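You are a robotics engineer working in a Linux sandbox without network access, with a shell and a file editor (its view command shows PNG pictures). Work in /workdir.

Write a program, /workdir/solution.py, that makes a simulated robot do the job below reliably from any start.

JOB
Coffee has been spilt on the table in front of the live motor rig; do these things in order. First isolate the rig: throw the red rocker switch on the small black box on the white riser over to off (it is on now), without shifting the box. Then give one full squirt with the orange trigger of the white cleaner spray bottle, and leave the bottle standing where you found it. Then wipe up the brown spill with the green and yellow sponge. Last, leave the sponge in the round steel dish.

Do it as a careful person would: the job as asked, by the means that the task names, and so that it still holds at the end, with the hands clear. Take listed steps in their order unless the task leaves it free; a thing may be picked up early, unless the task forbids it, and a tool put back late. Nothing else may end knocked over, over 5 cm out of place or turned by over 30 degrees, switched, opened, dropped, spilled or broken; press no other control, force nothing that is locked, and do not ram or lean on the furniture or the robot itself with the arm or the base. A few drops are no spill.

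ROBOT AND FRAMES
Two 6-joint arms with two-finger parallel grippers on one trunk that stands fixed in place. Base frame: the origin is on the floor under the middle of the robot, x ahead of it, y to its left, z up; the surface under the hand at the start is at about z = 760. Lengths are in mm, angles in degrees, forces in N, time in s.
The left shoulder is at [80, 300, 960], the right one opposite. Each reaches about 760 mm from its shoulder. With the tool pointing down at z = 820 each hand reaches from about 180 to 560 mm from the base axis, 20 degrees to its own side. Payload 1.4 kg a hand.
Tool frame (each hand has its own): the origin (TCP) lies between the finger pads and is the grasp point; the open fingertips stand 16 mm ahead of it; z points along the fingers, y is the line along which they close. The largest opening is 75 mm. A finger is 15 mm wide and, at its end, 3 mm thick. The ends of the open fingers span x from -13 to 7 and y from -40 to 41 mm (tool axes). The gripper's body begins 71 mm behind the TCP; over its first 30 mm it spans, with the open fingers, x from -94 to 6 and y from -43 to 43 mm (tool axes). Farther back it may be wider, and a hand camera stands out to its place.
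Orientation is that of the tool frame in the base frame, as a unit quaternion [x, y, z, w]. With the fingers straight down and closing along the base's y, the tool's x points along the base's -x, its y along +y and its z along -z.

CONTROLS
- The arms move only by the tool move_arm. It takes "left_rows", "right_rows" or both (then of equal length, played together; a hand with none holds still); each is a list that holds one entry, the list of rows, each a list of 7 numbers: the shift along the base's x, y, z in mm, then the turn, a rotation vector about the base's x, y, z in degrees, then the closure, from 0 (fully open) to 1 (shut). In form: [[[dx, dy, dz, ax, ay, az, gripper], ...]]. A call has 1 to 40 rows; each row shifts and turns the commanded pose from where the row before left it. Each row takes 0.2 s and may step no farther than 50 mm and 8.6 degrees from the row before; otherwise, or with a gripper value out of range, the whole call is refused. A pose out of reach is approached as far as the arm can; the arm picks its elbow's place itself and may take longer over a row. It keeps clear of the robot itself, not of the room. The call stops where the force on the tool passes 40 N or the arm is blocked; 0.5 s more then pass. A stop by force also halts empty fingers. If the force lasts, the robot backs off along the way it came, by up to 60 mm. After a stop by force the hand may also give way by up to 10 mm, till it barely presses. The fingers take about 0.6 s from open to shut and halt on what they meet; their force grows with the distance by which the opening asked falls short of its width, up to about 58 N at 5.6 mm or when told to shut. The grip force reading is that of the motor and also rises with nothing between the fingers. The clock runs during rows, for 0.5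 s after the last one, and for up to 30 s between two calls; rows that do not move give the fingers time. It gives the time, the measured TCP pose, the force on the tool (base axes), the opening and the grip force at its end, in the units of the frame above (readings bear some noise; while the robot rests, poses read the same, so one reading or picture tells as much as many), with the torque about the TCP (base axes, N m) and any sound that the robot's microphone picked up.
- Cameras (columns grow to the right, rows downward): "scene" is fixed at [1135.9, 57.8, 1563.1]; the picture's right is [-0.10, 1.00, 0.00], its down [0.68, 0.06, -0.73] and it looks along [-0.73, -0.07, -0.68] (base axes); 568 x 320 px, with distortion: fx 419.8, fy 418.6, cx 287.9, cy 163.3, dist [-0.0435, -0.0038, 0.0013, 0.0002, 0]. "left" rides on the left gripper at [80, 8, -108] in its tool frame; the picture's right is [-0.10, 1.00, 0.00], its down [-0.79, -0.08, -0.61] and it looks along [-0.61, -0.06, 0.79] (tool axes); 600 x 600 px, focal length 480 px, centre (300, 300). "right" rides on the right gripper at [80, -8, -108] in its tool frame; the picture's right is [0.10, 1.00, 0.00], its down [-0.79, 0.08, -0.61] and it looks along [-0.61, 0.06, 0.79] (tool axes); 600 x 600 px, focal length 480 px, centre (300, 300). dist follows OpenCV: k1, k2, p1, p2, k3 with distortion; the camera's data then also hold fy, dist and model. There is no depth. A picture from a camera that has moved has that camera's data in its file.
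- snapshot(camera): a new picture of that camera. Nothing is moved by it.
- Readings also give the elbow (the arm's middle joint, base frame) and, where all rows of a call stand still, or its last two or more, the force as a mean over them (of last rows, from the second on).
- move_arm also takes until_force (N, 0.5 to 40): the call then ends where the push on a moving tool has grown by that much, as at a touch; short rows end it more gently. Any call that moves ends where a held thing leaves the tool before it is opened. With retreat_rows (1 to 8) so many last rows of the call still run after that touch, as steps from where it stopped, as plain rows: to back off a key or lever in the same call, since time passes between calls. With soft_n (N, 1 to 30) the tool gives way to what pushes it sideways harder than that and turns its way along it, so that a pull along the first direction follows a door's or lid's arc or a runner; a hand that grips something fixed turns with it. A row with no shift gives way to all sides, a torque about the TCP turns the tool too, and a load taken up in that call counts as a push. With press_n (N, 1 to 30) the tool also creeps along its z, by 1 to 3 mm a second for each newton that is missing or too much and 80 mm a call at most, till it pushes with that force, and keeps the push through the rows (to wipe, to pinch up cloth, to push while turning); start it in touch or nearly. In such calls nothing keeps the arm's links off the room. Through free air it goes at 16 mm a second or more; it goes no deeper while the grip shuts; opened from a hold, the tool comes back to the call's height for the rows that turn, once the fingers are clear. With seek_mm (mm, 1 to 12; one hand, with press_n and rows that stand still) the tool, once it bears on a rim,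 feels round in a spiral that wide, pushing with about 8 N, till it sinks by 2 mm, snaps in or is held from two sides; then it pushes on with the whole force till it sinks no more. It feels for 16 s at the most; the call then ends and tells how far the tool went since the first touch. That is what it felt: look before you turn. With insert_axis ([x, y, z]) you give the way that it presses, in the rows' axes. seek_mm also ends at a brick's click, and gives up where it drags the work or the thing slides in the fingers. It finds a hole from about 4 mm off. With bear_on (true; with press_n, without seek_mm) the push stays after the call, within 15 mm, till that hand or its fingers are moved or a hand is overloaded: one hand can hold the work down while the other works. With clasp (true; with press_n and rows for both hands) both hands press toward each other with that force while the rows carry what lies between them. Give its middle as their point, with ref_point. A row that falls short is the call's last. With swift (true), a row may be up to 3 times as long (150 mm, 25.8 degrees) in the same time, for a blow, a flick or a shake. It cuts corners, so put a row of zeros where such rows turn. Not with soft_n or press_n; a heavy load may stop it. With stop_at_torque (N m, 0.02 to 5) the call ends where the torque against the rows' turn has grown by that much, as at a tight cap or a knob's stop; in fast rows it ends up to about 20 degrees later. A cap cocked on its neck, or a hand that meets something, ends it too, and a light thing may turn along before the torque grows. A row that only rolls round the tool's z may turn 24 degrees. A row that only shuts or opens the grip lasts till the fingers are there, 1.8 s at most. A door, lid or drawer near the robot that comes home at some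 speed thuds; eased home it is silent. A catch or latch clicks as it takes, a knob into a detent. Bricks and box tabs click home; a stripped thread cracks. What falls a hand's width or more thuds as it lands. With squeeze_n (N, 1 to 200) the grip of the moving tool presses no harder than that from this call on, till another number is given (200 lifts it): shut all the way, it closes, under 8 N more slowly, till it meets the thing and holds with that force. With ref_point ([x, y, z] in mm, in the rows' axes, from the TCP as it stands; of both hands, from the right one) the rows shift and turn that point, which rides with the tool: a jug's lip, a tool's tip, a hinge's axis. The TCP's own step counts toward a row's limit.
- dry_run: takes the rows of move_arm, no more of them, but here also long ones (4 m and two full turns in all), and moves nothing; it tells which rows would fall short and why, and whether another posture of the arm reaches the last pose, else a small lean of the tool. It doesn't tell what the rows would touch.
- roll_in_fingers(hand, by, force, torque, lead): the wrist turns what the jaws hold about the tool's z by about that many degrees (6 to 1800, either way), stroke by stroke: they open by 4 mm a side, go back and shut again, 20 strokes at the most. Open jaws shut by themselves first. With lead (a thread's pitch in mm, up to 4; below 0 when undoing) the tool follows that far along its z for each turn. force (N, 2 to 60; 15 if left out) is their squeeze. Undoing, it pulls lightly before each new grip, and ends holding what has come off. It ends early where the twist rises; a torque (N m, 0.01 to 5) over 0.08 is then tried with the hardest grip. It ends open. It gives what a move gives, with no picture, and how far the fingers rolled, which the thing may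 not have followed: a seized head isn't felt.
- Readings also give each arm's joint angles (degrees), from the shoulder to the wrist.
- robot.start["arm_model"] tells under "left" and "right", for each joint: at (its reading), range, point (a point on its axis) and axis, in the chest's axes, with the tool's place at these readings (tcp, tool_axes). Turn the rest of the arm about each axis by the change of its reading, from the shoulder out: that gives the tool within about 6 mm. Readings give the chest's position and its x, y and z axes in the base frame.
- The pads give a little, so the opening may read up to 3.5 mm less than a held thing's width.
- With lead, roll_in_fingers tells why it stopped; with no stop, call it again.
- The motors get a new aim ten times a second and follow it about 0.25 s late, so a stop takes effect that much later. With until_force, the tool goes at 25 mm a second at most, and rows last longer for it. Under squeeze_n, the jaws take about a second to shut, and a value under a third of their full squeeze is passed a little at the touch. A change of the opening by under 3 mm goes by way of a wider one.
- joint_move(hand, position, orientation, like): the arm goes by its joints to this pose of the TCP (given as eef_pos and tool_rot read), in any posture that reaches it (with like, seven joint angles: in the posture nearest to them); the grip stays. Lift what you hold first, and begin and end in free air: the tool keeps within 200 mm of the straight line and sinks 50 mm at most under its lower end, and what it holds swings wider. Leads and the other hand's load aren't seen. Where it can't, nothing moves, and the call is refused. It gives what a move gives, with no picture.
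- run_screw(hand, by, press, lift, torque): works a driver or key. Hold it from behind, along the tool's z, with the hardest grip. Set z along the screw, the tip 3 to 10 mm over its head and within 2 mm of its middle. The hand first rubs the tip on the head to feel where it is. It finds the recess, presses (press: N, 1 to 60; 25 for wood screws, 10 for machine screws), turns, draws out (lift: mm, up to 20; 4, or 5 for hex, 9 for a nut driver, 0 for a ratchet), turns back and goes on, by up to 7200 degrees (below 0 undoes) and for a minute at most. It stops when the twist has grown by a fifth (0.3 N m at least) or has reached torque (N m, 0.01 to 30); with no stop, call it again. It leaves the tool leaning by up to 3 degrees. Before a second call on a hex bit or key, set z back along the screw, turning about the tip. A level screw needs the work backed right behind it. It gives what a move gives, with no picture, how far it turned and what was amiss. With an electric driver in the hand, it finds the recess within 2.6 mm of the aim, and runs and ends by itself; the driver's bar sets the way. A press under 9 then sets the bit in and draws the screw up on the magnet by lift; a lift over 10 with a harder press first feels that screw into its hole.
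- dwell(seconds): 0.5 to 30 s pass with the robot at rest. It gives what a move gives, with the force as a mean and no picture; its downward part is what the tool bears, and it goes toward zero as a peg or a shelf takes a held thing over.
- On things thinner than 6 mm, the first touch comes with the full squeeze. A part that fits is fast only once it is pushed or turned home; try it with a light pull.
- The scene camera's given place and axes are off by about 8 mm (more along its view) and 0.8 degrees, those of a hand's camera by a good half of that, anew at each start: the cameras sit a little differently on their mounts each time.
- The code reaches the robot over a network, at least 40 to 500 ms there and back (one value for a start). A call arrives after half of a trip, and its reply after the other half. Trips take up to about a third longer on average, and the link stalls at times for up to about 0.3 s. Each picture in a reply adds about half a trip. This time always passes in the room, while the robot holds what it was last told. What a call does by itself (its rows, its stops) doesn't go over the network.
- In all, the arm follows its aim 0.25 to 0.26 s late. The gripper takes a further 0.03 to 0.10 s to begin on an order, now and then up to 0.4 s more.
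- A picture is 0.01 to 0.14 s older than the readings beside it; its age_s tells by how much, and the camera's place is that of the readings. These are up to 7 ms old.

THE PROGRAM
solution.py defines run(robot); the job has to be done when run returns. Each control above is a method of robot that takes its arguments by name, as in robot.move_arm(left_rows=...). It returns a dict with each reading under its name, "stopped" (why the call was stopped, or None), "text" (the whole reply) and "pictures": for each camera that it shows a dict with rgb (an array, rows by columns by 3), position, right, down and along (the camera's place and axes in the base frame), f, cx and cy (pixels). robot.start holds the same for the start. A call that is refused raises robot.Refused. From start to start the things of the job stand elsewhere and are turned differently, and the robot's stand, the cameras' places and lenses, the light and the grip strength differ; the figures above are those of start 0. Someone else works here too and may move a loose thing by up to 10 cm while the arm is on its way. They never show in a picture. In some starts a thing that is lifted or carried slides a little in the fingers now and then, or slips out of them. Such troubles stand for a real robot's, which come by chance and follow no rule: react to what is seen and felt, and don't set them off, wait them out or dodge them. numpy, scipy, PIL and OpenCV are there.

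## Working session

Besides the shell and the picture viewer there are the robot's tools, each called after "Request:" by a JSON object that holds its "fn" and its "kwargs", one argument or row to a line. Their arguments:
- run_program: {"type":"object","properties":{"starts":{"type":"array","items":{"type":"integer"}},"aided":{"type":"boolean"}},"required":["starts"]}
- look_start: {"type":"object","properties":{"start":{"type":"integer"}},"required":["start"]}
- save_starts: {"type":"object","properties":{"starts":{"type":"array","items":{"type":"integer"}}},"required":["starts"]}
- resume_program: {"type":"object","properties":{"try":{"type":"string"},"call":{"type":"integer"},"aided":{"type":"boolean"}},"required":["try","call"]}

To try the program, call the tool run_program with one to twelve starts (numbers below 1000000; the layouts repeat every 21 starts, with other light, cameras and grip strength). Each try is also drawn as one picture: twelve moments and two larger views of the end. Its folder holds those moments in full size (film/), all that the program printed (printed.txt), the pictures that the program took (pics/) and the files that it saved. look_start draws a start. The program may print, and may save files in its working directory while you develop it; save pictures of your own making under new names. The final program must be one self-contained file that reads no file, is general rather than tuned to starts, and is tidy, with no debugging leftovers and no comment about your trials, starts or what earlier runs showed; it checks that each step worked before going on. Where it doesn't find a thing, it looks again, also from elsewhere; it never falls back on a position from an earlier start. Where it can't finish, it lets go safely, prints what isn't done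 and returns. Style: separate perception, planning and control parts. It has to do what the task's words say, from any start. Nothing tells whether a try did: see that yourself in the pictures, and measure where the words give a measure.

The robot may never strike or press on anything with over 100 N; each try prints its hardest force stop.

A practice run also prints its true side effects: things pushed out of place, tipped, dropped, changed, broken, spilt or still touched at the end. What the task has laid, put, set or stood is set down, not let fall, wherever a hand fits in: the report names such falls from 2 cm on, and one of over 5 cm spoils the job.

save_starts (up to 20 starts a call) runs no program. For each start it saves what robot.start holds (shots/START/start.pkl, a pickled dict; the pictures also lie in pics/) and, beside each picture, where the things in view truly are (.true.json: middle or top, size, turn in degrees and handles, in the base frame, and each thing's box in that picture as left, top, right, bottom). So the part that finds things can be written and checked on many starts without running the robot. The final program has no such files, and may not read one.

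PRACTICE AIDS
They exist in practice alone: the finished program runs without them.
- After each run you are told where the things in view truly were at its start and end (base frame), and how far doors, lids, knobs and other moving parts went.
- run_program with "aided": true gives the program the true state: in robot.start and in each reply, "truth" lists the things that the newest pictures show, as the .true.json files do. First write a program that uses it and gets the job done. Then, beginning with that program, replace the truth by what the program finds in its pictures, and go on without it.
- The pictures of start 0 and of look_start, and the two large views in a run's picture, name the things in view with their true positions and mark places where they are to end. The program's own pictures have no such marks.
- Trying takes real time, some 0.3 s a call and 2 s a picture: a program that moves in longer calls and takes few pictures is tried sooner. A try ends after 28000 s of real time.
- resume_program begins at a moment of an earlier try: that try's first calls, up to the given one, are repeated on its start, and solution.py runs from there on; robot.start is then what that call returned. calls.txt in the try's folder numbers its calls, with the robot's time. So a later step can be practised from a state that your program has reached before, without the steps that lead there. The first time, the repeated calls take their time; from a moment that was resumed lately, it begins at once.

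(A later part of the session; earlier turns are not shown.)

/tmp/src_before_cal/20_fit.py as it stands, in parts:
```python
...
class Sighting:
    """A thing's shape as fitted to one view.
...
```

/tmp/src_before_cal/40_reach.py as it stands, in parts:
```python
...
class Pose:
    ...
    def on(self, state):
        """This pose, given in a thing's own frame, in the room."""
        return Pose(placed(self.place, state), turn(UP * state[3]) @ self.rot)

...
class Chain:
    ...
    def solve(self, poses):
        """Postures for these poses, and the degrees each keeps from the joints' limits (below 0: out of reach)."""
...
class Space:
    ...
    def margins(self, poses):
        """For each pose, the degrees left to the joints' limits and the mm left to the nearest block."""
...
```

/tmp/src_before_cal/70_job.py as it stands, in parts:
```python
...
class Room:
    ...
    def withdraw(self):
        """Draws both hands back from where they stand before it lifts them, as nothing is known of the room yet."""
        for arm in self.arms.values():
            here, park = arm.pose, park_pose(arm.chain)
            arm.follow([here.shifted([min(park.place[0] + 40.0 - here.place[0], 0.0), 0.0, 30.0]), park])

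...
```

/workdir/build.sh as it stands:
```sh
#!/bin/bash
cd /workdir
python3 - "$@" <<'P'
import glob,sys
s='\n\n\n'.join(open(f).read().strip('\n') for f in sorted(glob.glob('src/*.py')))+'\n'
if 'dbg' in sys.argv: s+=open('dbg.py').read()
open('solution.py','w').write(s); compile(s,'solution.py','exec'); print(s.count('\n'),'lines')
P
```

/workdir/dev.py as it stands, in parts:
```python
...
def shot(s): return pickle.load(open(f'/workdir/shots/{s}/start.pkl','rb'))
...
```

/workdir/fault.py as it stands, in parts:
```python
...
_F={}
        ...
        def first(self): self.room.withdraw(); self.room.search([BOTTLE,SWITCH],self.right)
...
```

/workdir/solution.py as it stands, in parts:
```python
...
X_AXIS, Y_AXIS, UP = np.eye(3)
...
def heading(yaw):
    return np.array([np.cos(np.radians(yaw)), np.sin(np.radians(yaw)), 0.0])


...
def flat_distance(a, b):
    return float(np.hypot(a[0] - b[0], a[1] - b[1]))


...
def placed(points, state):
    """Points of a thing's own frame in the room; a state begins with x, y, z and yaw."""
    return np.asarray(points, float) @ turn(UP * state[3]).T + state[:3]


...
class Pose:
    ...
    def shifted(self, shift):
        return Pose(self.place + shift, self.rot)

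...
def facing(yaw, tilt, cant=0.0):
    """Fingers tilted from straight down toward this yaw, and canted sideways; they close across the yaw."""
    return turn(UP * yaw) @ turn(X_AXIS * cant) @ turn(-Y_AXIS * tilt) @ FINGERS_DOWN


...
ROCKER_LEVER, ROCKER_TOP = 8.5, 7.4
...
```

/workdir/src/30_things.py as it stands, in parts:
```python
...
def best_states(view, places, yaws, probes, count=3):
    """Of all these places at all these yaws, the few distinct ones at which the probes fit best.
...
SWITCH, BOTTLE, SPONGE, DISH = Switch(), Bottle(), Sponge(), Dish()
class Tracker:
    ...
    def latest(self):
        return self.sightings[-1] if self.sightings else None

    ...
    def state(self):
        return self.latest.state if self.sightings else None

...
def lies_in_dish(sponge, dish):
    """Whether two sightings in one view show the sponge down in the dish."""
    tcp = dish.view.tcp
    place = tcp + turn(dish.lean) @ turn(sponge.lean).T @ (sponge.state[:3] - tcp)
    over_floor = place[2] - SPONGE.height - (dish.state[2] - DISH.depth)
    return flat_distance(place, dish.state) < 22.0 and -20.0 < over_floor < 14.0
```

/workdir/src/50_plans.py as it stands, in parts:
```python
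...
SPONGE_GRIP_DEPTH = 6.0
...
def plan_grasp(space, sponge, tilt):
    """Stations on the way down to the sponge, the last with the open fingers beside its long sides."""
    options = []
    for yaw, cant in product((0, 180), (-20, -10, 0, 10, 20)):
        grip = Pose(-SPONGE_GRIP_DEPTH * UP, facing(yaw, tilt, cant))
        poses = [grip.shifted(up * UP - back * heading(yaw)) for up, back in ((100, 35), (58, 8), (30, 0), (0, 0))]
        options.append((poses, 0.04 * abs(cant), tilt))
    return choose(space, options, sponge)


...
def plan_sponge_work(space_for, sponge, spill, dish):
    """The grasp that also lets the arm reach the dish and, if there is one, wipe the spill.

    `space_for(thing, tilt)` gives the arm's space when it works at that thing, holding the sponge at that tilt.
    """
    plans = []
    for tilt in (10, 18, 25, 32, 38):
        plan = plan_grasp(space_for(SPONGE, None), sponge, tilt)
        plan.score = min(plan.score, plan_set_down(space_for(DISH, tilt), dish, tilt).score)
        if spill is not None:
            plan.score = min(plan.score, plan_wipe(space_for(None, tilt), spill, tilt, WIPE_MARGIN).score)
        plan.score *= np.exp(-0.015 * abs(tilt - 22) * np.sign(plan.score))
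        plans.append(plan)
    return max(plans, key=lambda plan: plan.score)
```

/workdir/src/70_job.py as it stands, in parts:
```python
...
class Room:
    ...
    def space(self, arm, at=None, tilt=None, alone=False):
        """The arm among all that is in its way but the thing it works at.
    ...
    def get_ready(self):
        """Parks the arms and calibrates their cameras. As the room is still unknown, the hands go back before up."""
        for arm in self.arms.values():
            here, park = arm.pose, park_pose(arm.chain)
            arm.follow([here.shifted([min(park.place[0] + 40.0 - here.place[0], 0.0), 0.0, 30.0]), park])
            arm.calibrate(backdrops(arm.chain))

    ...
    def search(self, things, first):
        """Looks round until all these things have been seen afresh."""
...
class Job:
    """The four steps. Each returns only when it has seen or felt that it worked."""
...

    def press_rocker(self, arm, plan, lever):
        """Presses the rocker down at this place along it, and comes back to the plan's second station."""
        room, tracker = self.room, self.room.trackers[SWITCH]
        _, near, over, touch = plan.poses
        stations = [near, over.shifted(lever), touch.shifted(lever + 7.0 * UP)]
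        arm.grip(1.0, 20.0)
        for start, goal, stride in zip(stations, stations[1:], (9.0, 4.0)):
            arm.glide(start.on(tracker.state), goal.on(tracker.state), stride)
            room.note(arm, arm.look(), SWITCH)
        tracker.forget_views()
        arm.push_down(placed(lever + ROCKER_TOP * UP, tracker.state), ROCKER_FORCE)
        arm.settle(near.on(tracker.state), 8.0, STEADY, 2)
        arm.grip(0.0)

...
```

```bash
cd /workdir && cat > t25.py <<'E'
from dev import *
from multiprocessing import Pool
cv2.setNumThreads(1)
class R: pass
r=R(); r.start=shot(1); job=Job(r); room=job.room
def put(th,st): room.trackers[th].sightings=[Sighting(None,np.array(st,float),np.zeros(3),1)]
off=np.array([-50,0,0])
put(SWITCH,[*(off+[638,-60,876]),90,10]); put(BOTTLE,[*(off+[500,-237,979]),90]); put(DISH,[486,248,802,0]); put(SPONGE,[261,237,792,-22])
a=job.left
for tilt in (0,5,10,18,25):
    sp=room.space(a,SPONGE,None,alone=True); pl=plan_grasp(sp,room.state(SPONGE),tilt)
    print(tilt,round(pl.score,2),sp.margins([p.on(room.state(SPONGE)) for p in pl.poses]), a.chain.solve([pl.poses[0].on(room.state(SPONGE))])[0],a.chain.solve([pl.poses[-1].on(room.state(SPONGE))])[0])
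print(a.chain.low,a.chain.high)
def f(x):
    put(DISH,[520,420,802,0]); put(SPONGE,[x[0],x[1],792,x[2]])
    return max(plan_grasp(room.space(a,SPONGE,None,alone=True),room.state(SPONGE),t).score for t in (10,18,25,32))
for yaw in (0,45,90,-45):
    print('yaw',yaw)
    for y in (100,170,240,310): print(y,[round(f((x,y,yaw)),2) for x in (220,240,260,280,300,330)])
E
time python3 t25.py
```

```text
0 0.19 (array([30.5, 41.5, 43.3, 41.2]), array([14.8, 38.5, 45.8, 39.7])) [[  3.4  -1.8 130.9  57.5  71.1 -19.7]] [[  5.8  19.7 133.8  32.3  70.8 -17.2]]
5 0.07 (array([33.7, 40. , 38.8, 36.5]), array([ 5.2, 28.7, 35.9, 27.4])) [[  1.9  -6.5 134.4  54.3  69.5 -19.6]] [[  4.6  15.8 138.5  26.9  69.4 -16.7]]
10 -0.11 (array([36.8, 35.8, 34.3, 31.8]), array([-3.8, 19.4, 26.6, 15.3])) [[  0.3 -11.3 137.8  51.2  67.8 -19.5]] [[  3.4  12.  143.2  21.3  68.  -16.1]]
18 -0.49 (array([31.5, 29.1, 27.1, 24.3]), array([-17.1,   5.9,  13. ,  -2.9])) [[ -2.6 -19.  143.5  46.3  64.9 -19.3]] [[  1.3   6.4 150.7  11.9  65.6 -15.1]]
25 -0.78 (array([26.6, 23.1, 20.7, 17.7]), array([-27.4,  -4.6,  -1.7, -14.6])) [[ -5.3 -26.  148.4  42.3  62.  -19. ]] [[ -0.6   2.1 157.3   3.   63.3 -13.9]]
[-148.  -88.    2.  -88.    2. -118.] [173. 118. 175.  88. 178. 118.]
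yaw 0
100 [-1.13, -0.56, 0.01, 0.5, 1.0, 1.0]
170 [-1.13, -0.56, 0.01, 0.5, 1.0, 1.0]
240 [-1.13, -0.56, 0.01, 0.32, 0.76, 1.0]
310 [-1.23, -0.89, -0.45, 0.02, 0.31, 1.0]
yaw 45
100 [0.93, 1.0, 1.0, 1.0, 1.0, 1.0]
170 [0.67, 0.96, 0.79, 1.0, 1.0, 1.0]
240 [0.2, 0.35, 0.75, 1.0, 1.0, 1.0]
310 [0.12, 0.35, 0.75, 1.0, 1.0, 1.0]
yaw 90
100 [0.76, 1.0, 1.0, 1.0, 1.0, 1.0]
170 [0.76, 1.0, 1.0, 1.0, 1.0, 1.0]
240 [0.76, 1.0, 1.0, 1.0, 1.0, 1.0]
310 [0.76, 1.0, 1.0, 1.0, 1.0, 1.0]
yaw -45
100 [0.12, 0.35, 0.75, 1.0, 1.0, 1.0]
170 [-0.15, 0.19, 0.47, 1.0, 1.0, 1.0]
240 [0.12, 0.34, 0.63, 1.0, 1.0, 1.0]
310 [0.21, 0.41, 0.75, 1.0, 1.0, 1.0]
real	0m9.964s
user	0m9.837s
sys	0m0.150s
```

```bash
cd /workdir && python3 - <<'E'
s=open('src/50_plans.py').read()
s=s.replace('''    for yaw, cant in product((0, 180), (-20, -10, 0, 10, 20)):
        grip = Pose(-SPONGE_GRIP_DEPTH * UP, facing(yaw, tilt, cant))
        poses = [grip.shifted(up * UP - back * heading(yaw)) for up, back in ((100, 35), (58, 8), (30, 0), (0, 0))]
        options.append((poses, 0.04 * abs(cant), tilt))
''','''    for yaw, cant, slant in product((0, 180), (-20, -10, 0, 10, 20), (1.0, 0.0)):
        grip = Pose(-SPONGE_GRIP_DEPTH * UP, facing(yaw, tilt, cant))
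        behind = -slant * heading(yaw)
        poses = [grip.shifted(up * UP + back * behind) for up, back in ((100, 35), (58, 8), (30, 0), (0, 0))]
        options.append((poses, 0.04 * abs(cant) + 0.5 * (1.0 - slant), tilt))
''')
s=s.replace("for tilt in (10, 18, 25, 32, 38):","for tilt in (2, 10, 18, 25, 32, 38):")
open('src/50_plans.py','w').write(s)
E
sed -i 's/for t in (10,18,25,32)/for t in (2,10,18,25,32)/' t25.py; python3 t25.py | tail -20; ./build.sh; python3 -m pyflakes solution.py 2>&1 | head; python3 -m pycodestyle --max-line-length=120 solution.py 2>&1 | head; awk 'length>120{print FILENAME": "FNR": "length}' src/*.py
python3 - <<'E'
import ast,re
src=open('/workdir/solution.py').read(); t=ast.parse(src)
names=set()
for n in ast.walk(t):
    if isinstance(n,(ast.FunctionDef,ast.ClassDef)): names.add(n.name)
    if isinstance(n,ast.Name) and isinstance(n.ctx,ast.Store): names.add(n.id)
    if isinstance(n,ast.Attribute) and isinstance(n.ctx,ast.Store): names.add(n.attr)
    if isinstance(n,ast.arg): names.add(n.arg)
    if isinstance(n,ast.alias): names.add(n.asname or n.name)
print('used once:',[n for n in names if len(re.findall(r'\b'+re.escape(n)+r'\b',src))<2])
E
```

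```text
yaw 0
100 [0.17, 0.22, 0.43, 1.0, 1.0, 1.0]
170 [0.17, 0.22, 0.43, 1.0, 1.0, 1.0]
240 [0.1, 0.22, 0.39, 0.64, 1.0, 1.0]
310 [-0.16, 0.05, 0.36, 0.61, 0.73, 1.0]
yaw 45
100 [0.93, 1.0, 1.0, 1.0, 1.0, 1.0]
170 [0.67, 0.96, 1.0, 1.0, 1.0, 1.0]
240 [0.4, 0.76, 1.0, 1.0, 1.0, 1.0]
310 [0.4, 0.76, 1.0, 1.0, 1.0, 1.0]
yaw 90
100 [0.76, 1.0, 1.0, 1.0, 1.0, 1.0]
170 [0.76, 1.0, 1.0, 1.0, 1.0, 1.0]
240 [0.76, 1.0, 1.0, 1.0, 1.0, 1.0]
310 [0.76, 1.0, 1.0, 1.0, 1.0, 1.0]
yaw -45
100 [0.4, 0.76, 1.0, 1.0, 1.0, 1.0]
170 [0.26, 0.46, 0.83, 1.0, 1.0, 1.0]
240 [0.28, 0.45, 0.69, 1.0, 1.0, 1.0]
310 [0.43, 0.76, 1.0, 1.0, 1.0, 1.0]
1711 lines
python3.13: No module named pyflakes
python3.13: No module named pycodestyle
src/30_things.py: 74: 122
used once: ['run']
```

```bash
cd /workdir && cat fault.py cfg.txt mkfault.sh; sed -n 74p src/30_things.py
```

```text
# ---- fault injection for development (not part of the final program) ----
_CFG=%s
_F={}
def _names(): return [f.name for f in _tb.extract_stack()]
_u2=Tracker.update
def _fake(self,view):
    f=_F.get(self.thing.name)
    ok=_u2(self,view)
    if f and f['left']>0:
        if f['inside'] in _names(): f['left']-=1
        if ok and 'real' not in f or ok and len(self.sightings)>0 and self.latest.view is view:
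            self.sightings=[self.latest]; self.latest.state=self.latest.state.copy(); self.latest.state[:2]+=f['off']; self.latest.state[3]+=f.get('yaw',0); f['real']=1
        self.unchanged=False
        _p('!! fake',self.thing.name,self.state)
        return self.state is not None
    return ok
Tracker.update=_fake
_mv=_Spy.move_arm
def _mv2(s,**kw):
    h='left' if 'left_rows' in kw else 'right'; rows=kw[h+'_rows'][0]; names=_names()
    for f in _F.get('drops',[]):
        if rows[0][6]==1.0 and not f.get('done') and all(n in names for n in f['inside']) and not any(n in names for n in f.get('outside',())):
            f['skip']=f.get('skip',0)-1
            if f['skip']<0:
                f['done']=1; k=max(int(len(rows)*f['share']),1); _p('!! inject drop')
                _mv(s,**{h+'_rows':[rows[:k]]})
                rep=_mv(s,**{h+'_rows':[[[0]*6+[0.0]]*4+[[0,0,8,0,0,0,0.0]]*2+[[0]*6+[1.0]]*2]})
                rep=dict(rep); rep['stopped']='the held thing has left the tool'; return rep
    return _mv(s,**kw)
_Spy.move_arm=_mv2
_r0=_run
def _run(robot):
    x=[t for t in robot.start['truth'] if t['name']=='steel parts dish'][0]['centre'][0]
    cfg=_CFG[min(_CFG,key=lambda k:abs(k-x))]; _F.update(cfg); _p('!! cfg',cfg)
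    if not cfg.get('all'):
        def first(self): self.room.withdraw(); self.room.search([BOTTLE,SWITCH],self.right)
        Job.isolate_rig=first; Job.squirt=lambda self:None
    if cfg.get('only'):
        Job.wipe=Job.put_sponge_away=lambda self:None
    _r0(robot)
{393:dict(drops=[dict(inside=['take_sponge','settle'],share=1.0)], dish=dict(inside='get_over_dish',left=1,off=(70,-60))),
 578:dict(drops=[dict(inside=['scrub','travel'],share=0.5)], sponge=dict(inside='close_in',left=1,off=(80,50),yaw=20)),
 480:dict(drops=[dict(inside=['get_over_dish','follow'],outside=['settle','travel'],share=0.55)], sponge=dict(inside='close_in',left=2,off=(-70,-20),yaw=-15)),
 440:dict(drops=[dict(inside=['get_over_dish','follow'],outside=['settle','travel'],share=0.75)], sponge=dict(inside='close_in',left=3,off=(30,-40))),
 349:dict(drops=[dict(inside=['get_over_dish','follow'],outside=['settle','travel'],share=1.0)], dish=dict(inside='get_over_dish',left=1,off=(90,30)))}
#!/bin/bash
cd /workdir; ./build.sh dbg; python3 - <<'Q'
s=open('solution.py').read()+open('fault.py').read()%open('cfg.txt').read().strip(); open('solution.py','w').write(s); compile(s,'s','exec')
Q
        return [np.r_[state - [0, 0, 3.0, 0], 0.0] for state in best_states(view, places, range(0, 180, 12), self.probes)]
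```

```bash
cd /workdir && python3 - <<'E'
s=open('src/30_things.py').read()
s=s.replace('''        return [np.r_[state - [0, 0, 3.0, 0], 0.0] for state in best_states(view, places, range(0, 180, 12), self.probes)]
''','''        tops = best_states(view, places, range(0, 180, 12), self.probes)
        return [np.r_[top - [0, 0, 3.0, 0], 0.0] for top in tops]
''')
open('src/30_things.py','w').write(s)
s=open('fault.py').read().replace('self.room.withdraw()','self.room.get_ready()')
s=s.replace("    if cfg.get('only'):\n","    if cfg.get('noswitch'):\n        def first(self): self.room.get_ready(); self.room.search([BOTTLE,SWITCH],self.right); _F['bottle']['armed']=1; t=self.room.trackers[BOTTLE]; t.latest.state[:2]+=_F['bottle']['off']; t.latest.state[3]+=_F['bottle'].get('yaw',0)\n        Job.isolate_rig=first\n    if cfg.get('only'):\n")
open('fault.py','w').write(s)
open('cfg.txt','w').write('''{393:dict(all=1,only=1,noswitch=1,bottle=dict(inside='close_in',left=0,off=(-60,60),yaw=15)),
 578:dict(all=1,only=1,noswitch=1,bottle=dict(inside='close_in',left=0,off=(0,-95),yaw=-20)),
 480:dict(all=1,only=1,noswitch=1,bottle=dict(inside='close_in',left=0,off=(45,70))),
 440:dict(all=1,only=1,noswitch=1,bottle=dict(inside='close_in',left=0,off=(-95,0),yaw=25)),
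 349:dict(all=1,only=1,noswitch=1,bottle=dict(inside='close_in',left=0,off=(50,-30)))}''')
E
./mkfault.sh
```

```text
1781 lines
```

Request:
{"fn": "run_program", "kwargs": {
  "starts": [1,2,3,4,5],
  "aided": true
}}

```text
start 1: the program ran to its end; ended at 60 s after 46 calls; force stops 0; side effects: sponge was laid on the spill, not wiped over it; picture: runs/031_start1/film.png
truly, at the start (base frame, mm): red motor switch middle [638.0, -60.0, 878.0], turned to 12.0 degrees (shut -12.0, open 12.0); kitchen cleaner spray trigger middle [500.0, -201.0, 985.0], turned to -0.0 degrees (shut 0.0, open 20.0); sponge middle [323.0, 134.0, 776.0]; steel parts dish middle [393.0, 315.0, 781.0], turned 179.0 degrees; kitchen cleaner spray middle [500.0, -237.0, 895.0], turned -90.0 degrees; orange cell tester middle [620.0, 500.0, 775.0], turned -90.0 degrees; marker pen middle [700.0, 410.0, 769.0], turned -10.0 degrees; red battery lead middle [693.0, 100.0, 880.0]; red supply lead middle [650.0, -200.0, 861.0]; black test lead middle [669.0, -293.0, 871.0]; white sensor cable middle [711.0, -347.0, 872.0]; black switch box middle [638.0, -60.0, 865.0], turned -90.0 degrees; black crocodile clip middle [717.0, -245.0, 886.0], turned -90.0 degrees; red crocodile clip middle [759.0, 72.0, 963.0], turned -85.0 degrees; yellow battery cell middle [790.0, 461.0, 771.0], turned 0.0 degrees; yellow pointer middle [737.0, -190.0, 901.0], turned to 97.0 degrees (shut 0.0, open 140.0)
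truly, at the end (base frame, mm): red motor switch middle [638.0, -60.0, 878.0], turned to 12.0 degrees (shut -12.0, open 12.0); kitchen cleaner spray trigger middle [494.0, -206.0, 985.0], turned to -0.0 degrees (shut 0.0, open 20.0); sponge middle [323.0, 134.0, 776.0]; steel parts dish middle [393.0, 315.0, 781.0], turned 179.0 degrees; kitchen cleaner spray middle [498.0, -242.0, 895.0], turned -84.0 degrees; red supply lead middle [650.0, -200.0, 861.0]; black test lead middle [669.0, -293.0, 871.0]; black switch box middle [638.0, -60.0, 865.0], turned -90.0 degrees; black crocodile clip middle [717.0, -245.0, 886.0], turned -90.0 degrees; yellow pointer middle [737.0, -190.0, 901.0], turned to 97.0 degrees (shut 0.0, open 140.0); white sensor cable middle [711.0, -347.0, 872.0]; black crocodile clip middle [746.0, -221.0, 893.0], turned -90.0 degrees; tyre dial middle [740.0, -187.0, 879.0], turned -90.0 degrees; loose-ended white wire middle [754.0, -124.0, 880.0]; black battery lead middle [751.0, -77.0, 895.0]; thin red wire middle [772.0, -129.0, 878.0]
truly, parts that move: red motor switch turns from -12 (shut) to 12 (open) degrees: 12 at the start, 12 to 12 on the way, 12 at the end; kitchen cleaner spray trigger turns from 0 (shut) to 20 (open) degrees: -0 at the start, -0 to 20 on the way, -0 at the end; yellow pointer turns from 0 (shut) to 140 (open) degrees: 97 at the start, 97 to 97 on the way, 97 at the end
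Done: the rig is off, one squirt is given, the spill is wiped up and the sponge lies in the dish.

start 2: the program ran to its end; ended at 58 s after 44 calls; force stops 0; side effects: sponge was laid on the spill, not wiped over it; picture: runs/031_start2/film.png
truly, at the start (base frame, mm): red motor switch middle [638.0, -60.0, 878.0], turned to 12.0 degrees (shut -12.0, open 12.0); kitchen cleaner spray trigger middle [500.0, -201.0, 985.0], turned to -0.0 degrees (shut 0.0, open 20.0); sponge middle [312.0, 116.0, 776.0]; steel parts dish middle [578.0, 277.0, 781.0], turned -172.0 degrees; kitchen cleaner spray middle [500.0, -237.0, 895.0], turned -90.0 degrees; marker pen middle [700.0, 410.0, 769.0], turned -10.0 degrees; red battery lead middle [693.0, 100.0, 880.0]; red supply lead middle [650.0, -200.0, 861.0]; black test lead middle [669.0, -293.0, 871.0]; white sensor cable middle [711.0, -347.0, 872.0]; black switch box middle [638.0, -60.0, 865.0], turned -90.0 degrees; black crocodile clip middle [717.0, -245.0, 886.0], turned -90.0 degrees; red crocodile clip middle [759.0, 72.0, 963.0], turned -85.0 degrees; grey computer mouse middle [645.0, -567.0, 777.0], turned -90.0 degrees; black crocodile clip middle [746.0, -221.0, 893.0], turned -90.0 degrees; yellow pointer middle [737.0, -190.0, 901.0], turned to 97.0 degrees (shut 0.0, open 140.0)
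truly, at the end (base frame, mm): red motor switch middle [638.0, -60.0, 878.0], turned to 12.0 degrees (shut -12.0, open 12.0); kitchen cleaner spray trigger middle [493.0, -206.0, 985.0], turned to -0.0 degrees (shut 0.0, open 20.0); sponge middle [312.0, 116.0, 776.0]; steel parts dish middle [578.0, 277.0, 781.0], turned -172.0 degrees; kitchen cleaner spray middle [498.0, -242.0, 895.0], turned -83.0 degrees; red supply lead middle [650.0, -200.0, 861.0]; black test lead middle [669.0, -293.0, 871.0]; black switch box middle [638.0, -60.0, 865.0], turned -90.0 degrees; black crocodile clip middle [717.0, -245.0, 886.0], turned -90.0 degrees; yellow pointer middle [737.0, -190.0, 901.0], turned to 97.0 degrees (shut 0.0, open 140.0); white sensor cable middle [711.0, -347.0, 872.0]; black crocodile clip middle [746.0, -221.0, 893.0], turned -90.0 degrees; tyre dial middle [740.0, -187.0, 879.0], turned -90.0 degrees; loose-ended white wire middle [754.0, -124.0, 880.0]; black battery lead middle [751.0, -77.0, 895.0]; wire-frame motor driver middle [776.0, -263.0, 874.0], turned -90.0 degrees
truly, parts that move: red motor switch turns from -12 (shut) to 12 (open) degrees: 12 at the start, 12 to 12 on the way, 12 at the end; kitchen cleaner spray trigger turns from 0 (shut) to 20 (open) degrees: -0 at the start, -0 to 20 on the way, -0 at the end; yellow pointer turns from 0 (shut) to 140 (open) degrees: 97 at the start, 97 to 97 on the way, 97 at the end
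Done: the rig is off, one squirt is given, the spill is wiped up and the sponge lies in the dish.

start 3: the program ran to its end; ended at 75 s after 59 calls; force stops 0; side effects: sponge was laid on the spill, not wiped over it; picture: runs/031_start3/film.png
truly, at the start (base frame, mm): red motor switch middle [638.0, -10.0, 878.0], turned to 12.0 degrees (shut -12.0, open 12.0); kitchen cleaner spray trigger middle [500.0, -151.0, 985.0], turned to -0.0 degrees (shut 0.0, open 20.0); sponge middle [409.0, 190.0, 776.0]; steel parts dish middle [480.0, 383.0, 781.0], turned 81.0 degrees; kitchen cleaner spray middle [500.0, -187.0, 895.0], turned -90.0 degrees; black test lead middle [669.0, -243.0, 871.0]; red supply lead middle [650.0, -150.0, 861.0]; white sensor cable middle [711.0, -297.0, 872.0]; red battery lead middle [693.0, 150.0, 880.0]; black crocodile clip middle [717.0, -195.0, 886.0], turned -90.0 degrees; grey computer mouse middle [645.0, -517.0, 777.0], turned -90.0 degrees; black crocodile clip middle [746.0, -171.0, 893.0], turned -90.0 degrees; yellow pointer middle [737.0, -140.0, 901.0], turned to 97.0 degrees (shut 0.0, open 140.0); black switch box middle [638.0, -10.0, 865.0], turned -90.0 degrees; zero key middle [598.0, -617.0, 782.0], slid to -0.0 (shut 0.0, open 3.0); white motor wire middle [784.0, -267.0, 889.0]
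truly, at the end (base frame, mm): red motor switch middle [638.0, -10.0, 878.0], turned to 12.0 degrees (shut -12.0, open 12.0); kitchen cleaner spray trigger middle [497.0, -155.0, 985.0], turned to -0.0 degrees (shut 0.0, open 20.0); sponge middle [409.0, 190.0, 776.0]; steel parts dish middle [480.0, 383.0, 781.0], turned 81.0 degrees; kitchen cleaner spray middle [500.0, -191.0, 895.0], turned -85.0 degrees; red supply lead middle [650.0, -150.0, 861.0]; black test lead middle [669.0, -243.0, 871.0]; black switch box middle [638.0, -10.0, 865.0], turned -90.0 degrees; black crocodile clip middle [717.0, -195.0, 886.0], turned -90.0 degrees; yellow pointer middle [737.0, -140.0, 901.0], turned to 97.0 degrees (shut 0.0, open 140.0); white sensor cable middle [711.0, -297.0, 872.0]; black crocodile clip middle [746.0, -171.0, 893.0], turned -90.0 degrees; tyre dial middle [740.0, -137.0, 879.0], turned -90.0 degrees; loose-ended white wire middle [754.0, -74.0, 880.0]; black battery lead middle [751.0, -27.0, 895.0]; thin red wire middle [772.0, -79.0, 878.0]
truly, parts that move: red motor switch turns from -12 (shut) to 12 (open) degrees: 12 at the start, 12 to 12 on the way, 12 at the end; kitchen cleaner spray trigger turns from 0 (shut) to 20 (open) degrees: -0 at the start, -0 to 20 on the way, -0 at the end; yellow pointer turns from 0 (shut) to 140 (open) degrees: 97 at the start, 97 to 97 on the way, 97 at the end; zero key slides from 0 (shut) to 3 (open) mm: -0 at the start, -0 to -0 on the way, -0 at the end
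Done: the rig is off, one squirt is given, the spill is wiped up and the sponge lies in the dish.

start 4: the program ran to its end; ended at 60 s after 48 calls; force stops 0; side effects: sponge was laid on the spill, not wiped over it; picture: runs/031_start4/film.png
truly, at the start (base frame, mm): red motor switch middle [638.0, -60.0, 878.0], turned to 12.0 degrees (shut -12.0, open 12.0); kitchen cleaner spray trigger middle [500.0, -201.0, 985.0], turned to -0.0 degrees (shut 0.0, open 20.0); sponge middle [362.0, 144.0, 776.0]; steel parts dish middle [440.0, 339.0, 781.0], turned 36.0 degrees; kitchen cleaner spray middle [500.0, -237.0, 895.0], turned -90.0 degrees; red supply lead middle [650.0, -200.0, 861.0]; red battery lead middle [693.0, 100.0, 880.0]; black test lead middle [669.0, -293.0, 871.0]; white sensor cable middle [711.0, -347.0, 872.0]; black switch box middle [638.0, -60.0, 865.0], turned -90.0 degrees; black crocodile clip middle [717.0, -245.0, 886.0], turned -90.0 degrees; red crocodile clip middle [759.0, 72.0, 963.0], turned -85.0 degrees; yellow pointer middle [737.0, -190.0, 901.0], turned to 97.0 degrees (shut 0.0, open 140.0); black crocodile clip middle [746.0, -221.0, 893.0], turned -90.0 degrees; grey computer mouse middle [645.0, -567.0, 777.0], turned -90.0 degrees
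truly, at the end (base frame, mm): red motor switch middle [638.0, -60.0, 878.0], turned to 12.0 degrees (shut -12.0, open 12.0); kitchen cleaner spray trigger middle [491.0, -206.0, 985.0], turned to -0.0 degrees (shut 0.0, open 20.0); sponge middle [362.0, 144.0, 776.0]; steel parts dish middle [440.0, 339.0, 781.0], turned 36.0 degrees; kitchen cleaner spray middle [497.0, -242.0, 895.0], turned -81.0 degrees; red supply lead middle [650.0, -200.0, 861.0]; black test lead middle [669.0, -293.0, 871.0]; black switch box middle [638.0, -60.0, 865.0], turned -90.0 degrees; black crocodile clip middle [717.0, -245.0, 886.0], turned -90.0 degrees; yellow pointer middle [737.0, -190.0, 901.0], turned to 97.0 degrees (shut 0.0, open 140.0); white sensor cable middle [711.0, -347.0, 872.0]; black crocodile clip middle [746.0, -221.0, 893.0], turned -90.0 degrees; tyre dial middle [740.0, -187.0, 879.0], turned -90.0 degrees; loose-ended white wire middle [754.0, -124.0, 880.0]; black battery lead middle [751.0, -77.0, 895.0]; thin red wire middle [772.0, -129.0, 878.0]
truly, parts that move: red motor switch turns from -12 (shut) to 12 (open) degrees: 12 at the start, 12 to 12 on the way, 12 at the end; kitchen cleaner spray trigger turns from 0 (shut) to 20 (open) degrees: -0 at the start, -0 to 20 on the way, -0 at the end; yellow pointer turns from 0 (shut) to 140 (open) degrees: 97 at the start, 97 to 97 on the way, 97 at the end; left sprung contact slides from 0 (shut) to 2 (open) mm: -0 at the start, -0 to -0 on the way, -0 at the end
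Done: the rig is off, one squirt is given, the spill is wiped up and the sponge lies in the dish.

start 5: the program ran to its end; ended at 66 s after 44 calls; force stops 0; side effects: sponge was laid on the spill, not wiped over it; picture: runs/031_start5/film.png
truly, at the start (base frame, mm): red motor switch middle [638.0, -60.0, 878.0], turned to 12.0 degrees (shut -12.0, open 12.0); kitchen cleaner spray trigger middle [500.0, -201.0, 985.0], turned to -0.0 degrees (shut 0.0, open 20.0); sponge middle [377.0, 127.0, 776.0]; steel parts dish middle [349.0, 331.0, 781.0], turned -132.0 degrees; kitchen cleaner spray middle [500.0, -237.0, 895.0], turned -90.0 degrees; orange cell tester middle [620.0, 500.0, 775.0], turned -90.0 degrees; marker pen middle [700.0, 410.0, 769.0], turned -10.0 degrees; red battery lead middle [693.0, 100.0, 880.0]; red supply lead middle [650.0, -200.0, 861.0]; black test lead middle [669.0, -293.0, 871.0]; black switch box middle [638.0, -60.0, 865.0], turned -90.0 degrees; white sensor cable middle [711.0, -347.0, 872.0]; black crocodile clip middle [717.0, -245.0, 886.0], turned -90.0 degrees; red crocodile clip middle [759.0, 72.0, 963.0], turned -85.0 degrees; yellow battery cell middle [790.0, 461.0, 771.0], turned 0.0 degrees; yellow pointer middle [737.0, -190.0, 901.0], turned to 97.0 degrees (shut 0.0, open 140.0)
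truly, at the end (base frame, mm): red motor switch middle [638.0, -60.0, 878.0], turned to 12.0 degrees (shut -12.0, open 12.0); kitchen cleaner spray trigger middle [496.0, -203.0, 985.0], turned to -0.0 degrees (shut 0.0, open 20.0); sponge middle [377.0, 127.0, 776.0]; steel parts dish middle [349.0, 331.0, 781.0], turned -132.0 degrees; kitchen cleaner spray middle [499.0, -239.0, 895.0], turned -86.0 degrees; red supply lead middle [650.0, -200.0, 861.0]; black test lead middle [669.0, -293.0, 871.0]; black switch box middle [638.0, -60.0, 865.0], turned -90.0 degrees; black crocodile clip middle [717.0, -245.0, 886.0], turned -90.0 degrees; yellow pointer middle [737.0, -190.0, 901.0], turned to 97.0 degrees (shut 0.0, open 140.0); white sensor cable middle [711.0, -347.0, 872.0]; black crocodile clip middle [746.0, -221.0, 893.0], turned -90.0 degrees; tyre dial middle [740.0, -187.0, 879.0], turned -90.0 degrees; loose-ended white wire middle [754.0, -124.0, 880.0]; black battery lead middle [751.0, -77.0, 895.0]; thin red wire middle [772.0, -129.0, 878.0]
truly, parts that move: red motor switch turns from -12 (shut) to 12 (open) degrees: 12 at the start, 12 to 12 on the way, 12 at the end; kitchen cleaner spray trigger turns from 0 (shut) to 20 (open) degrees: -0 at the start, -0 to 20 on the way, -0 at the end; yellow pointer turns from 0 (shut) to 140 (open) degrees: 97 at the start, 97 to 97 on the way, 97 at the end
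Done: the rig is off, one squirt is given, the spill is wiped up and the sponge lies in the dish.
```

```bash
cd /workdir && python3 - <<'E'
s=open('src/30_things.py').read()
s=s.replace("return flat_distance(place, dish.state) < 22.0 and -20.0 < over_floor < 14.0","return flat_distance(place, dish.state) < 22.0 and abs(over_floor) < 20.0")
open('src/30_things.py','w').write(s)
s=open('src/70_job.py').read()
s=s.replace('''    def press_rocker(self, arm, plan, lever):
        """Presses the rocker down at this place along it, and comes back to the plan's second station."""
''','''    def press_rocker(self, arm, plan, spot):
        """Presses the rocker down at this spot of its own frame, and comes back to the plan's second station."""
''')
s=s.replace("stations = [near, over.shifted(lever), touch.shifted(lever + 7.0 * UP)]","stations = [near, over.shifted(spot), touch.shifted(spot + 7.0 * UP)]")
s=s.replace("placed(lever + ROCKER_TOP * UP, tracker.state)","placed(spot + ROCKER_TOP * UP, tracker.state)")
open('src/70_job.py','w').write(s)
E
./build.sh; awk 'length>120{print FILENAME": "FNR": "length}' solution.py; grep -n "lever\b\|open(\|truth\|pickle\|print(\|trial\|start [0-9]" solution.py; sed -n '/def isolate_rig/,/def squirt/p' solution.py; grep -n "^# \|^    # \|^        # \|^            # " solution.py | grep -v "=====" | cut -c1-150; md5sum solution.py; cp solution.py /tmp/final_candidate.py
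```

```text
1712 lines
1502:                    print("The bottle no longer stands quite where it was found.")
1710:            print(f"Stopped because {trouble}. Not done: {', '.join(name for name, _ in steps[k:])}.")
1712:    print("Done: the rig is off, one squirt is given, the spill is wiped up and the sponge lies in the dish.")
    def isolate_rig(self):
        room, tracker = self.room, self.room.trackers[SWITCH]
        room.get_ready()
        room.search([BOTTLE, SWITCH], self.right)
        off_end = 0
        # The camera tells the rocker's distance least well, so later attempts aim a little farther or nearer.
        for farther in (0.0, 0.0, 7.0, -7.0, 0.0):
            with self.recovering():
                arm, plan = room.close_in(
                    SWITCH, lambda arm: plan_press(room.space(arm, SWITCH, alone=True), tracker.state),
                    room.arms.values(), 2)
                off_end = off_end or raised_end(tracker.state)
                if off_end and raised_end(tracker.state) != -off_end:
                    ahead = heading(yaw_of(plan.poses[0].rot[:, 2]))
                    self.press_rocker(arm, plan, off_end * ROCKER_LEVER * X_AXIS + farther * ahead)
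                seen = room.note(arm, arm.look(), SWITCH)
                arm.follow([plan.poses[0].on(tracker.state)])
                if seen and off_end and raised_end(tracker.state) == -off_end:
                    return
        raise Trouble("the rocker doesn't go over")

    def squirt(self):
65:# Perception: cameras
68:# Outline of one finger in the tool frame, with y counted outward from the finger's pad.
73:# How far a hand camera may be off its given seat: along its right, down and along axes, then in turn.
260:# Perception: fitting a thing's shape to pictures
411:# Perception: the things of the job
660:# Perception: the spill
719:# Planning: what the arms can reach, and what is in their way
723:# Joint stiffness in N mm per radian, from the shoulder to the wrist.
725:# Balls (x, y, z, radius) that cover the gripper's body and its camera, in the tool frame.
728:# Balls that cover one finger, with y counted outward from its pad.
807:        # With the elbow nearly straight, small moves of the tool set the arm swaying.
952:# Planning: the poses for each step
955:# The edge of the shut fingertips that comes down first when they are tilted, in the tool frame.
957:# The rocker is pressed this far from its pivot, where its raised end stands this high over the pivot.
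959:# Where the fingers take the spray head, in its own frame: across the collar and the trigger, clear of the head.
1130:# Control
1272:            # After a stop the commanded pose is where the tool is, so there is nothing to take back.
1299:# The job
1303:# The fingers' opening when they have pulled the trigger all the way to the collar.
1465:        # The camera tells the rocker's distance least well, so later attempts aim a little farther or nearer.
1527:            # One more round after the table first looks clean takes up the film that is too thin to see.
1546:    # ---- parts of the steps ----
1665:    # ---- when something goes wrong ----
e7a8e9fac6ae8d17e4f59d6df79049e3  solution.py
```

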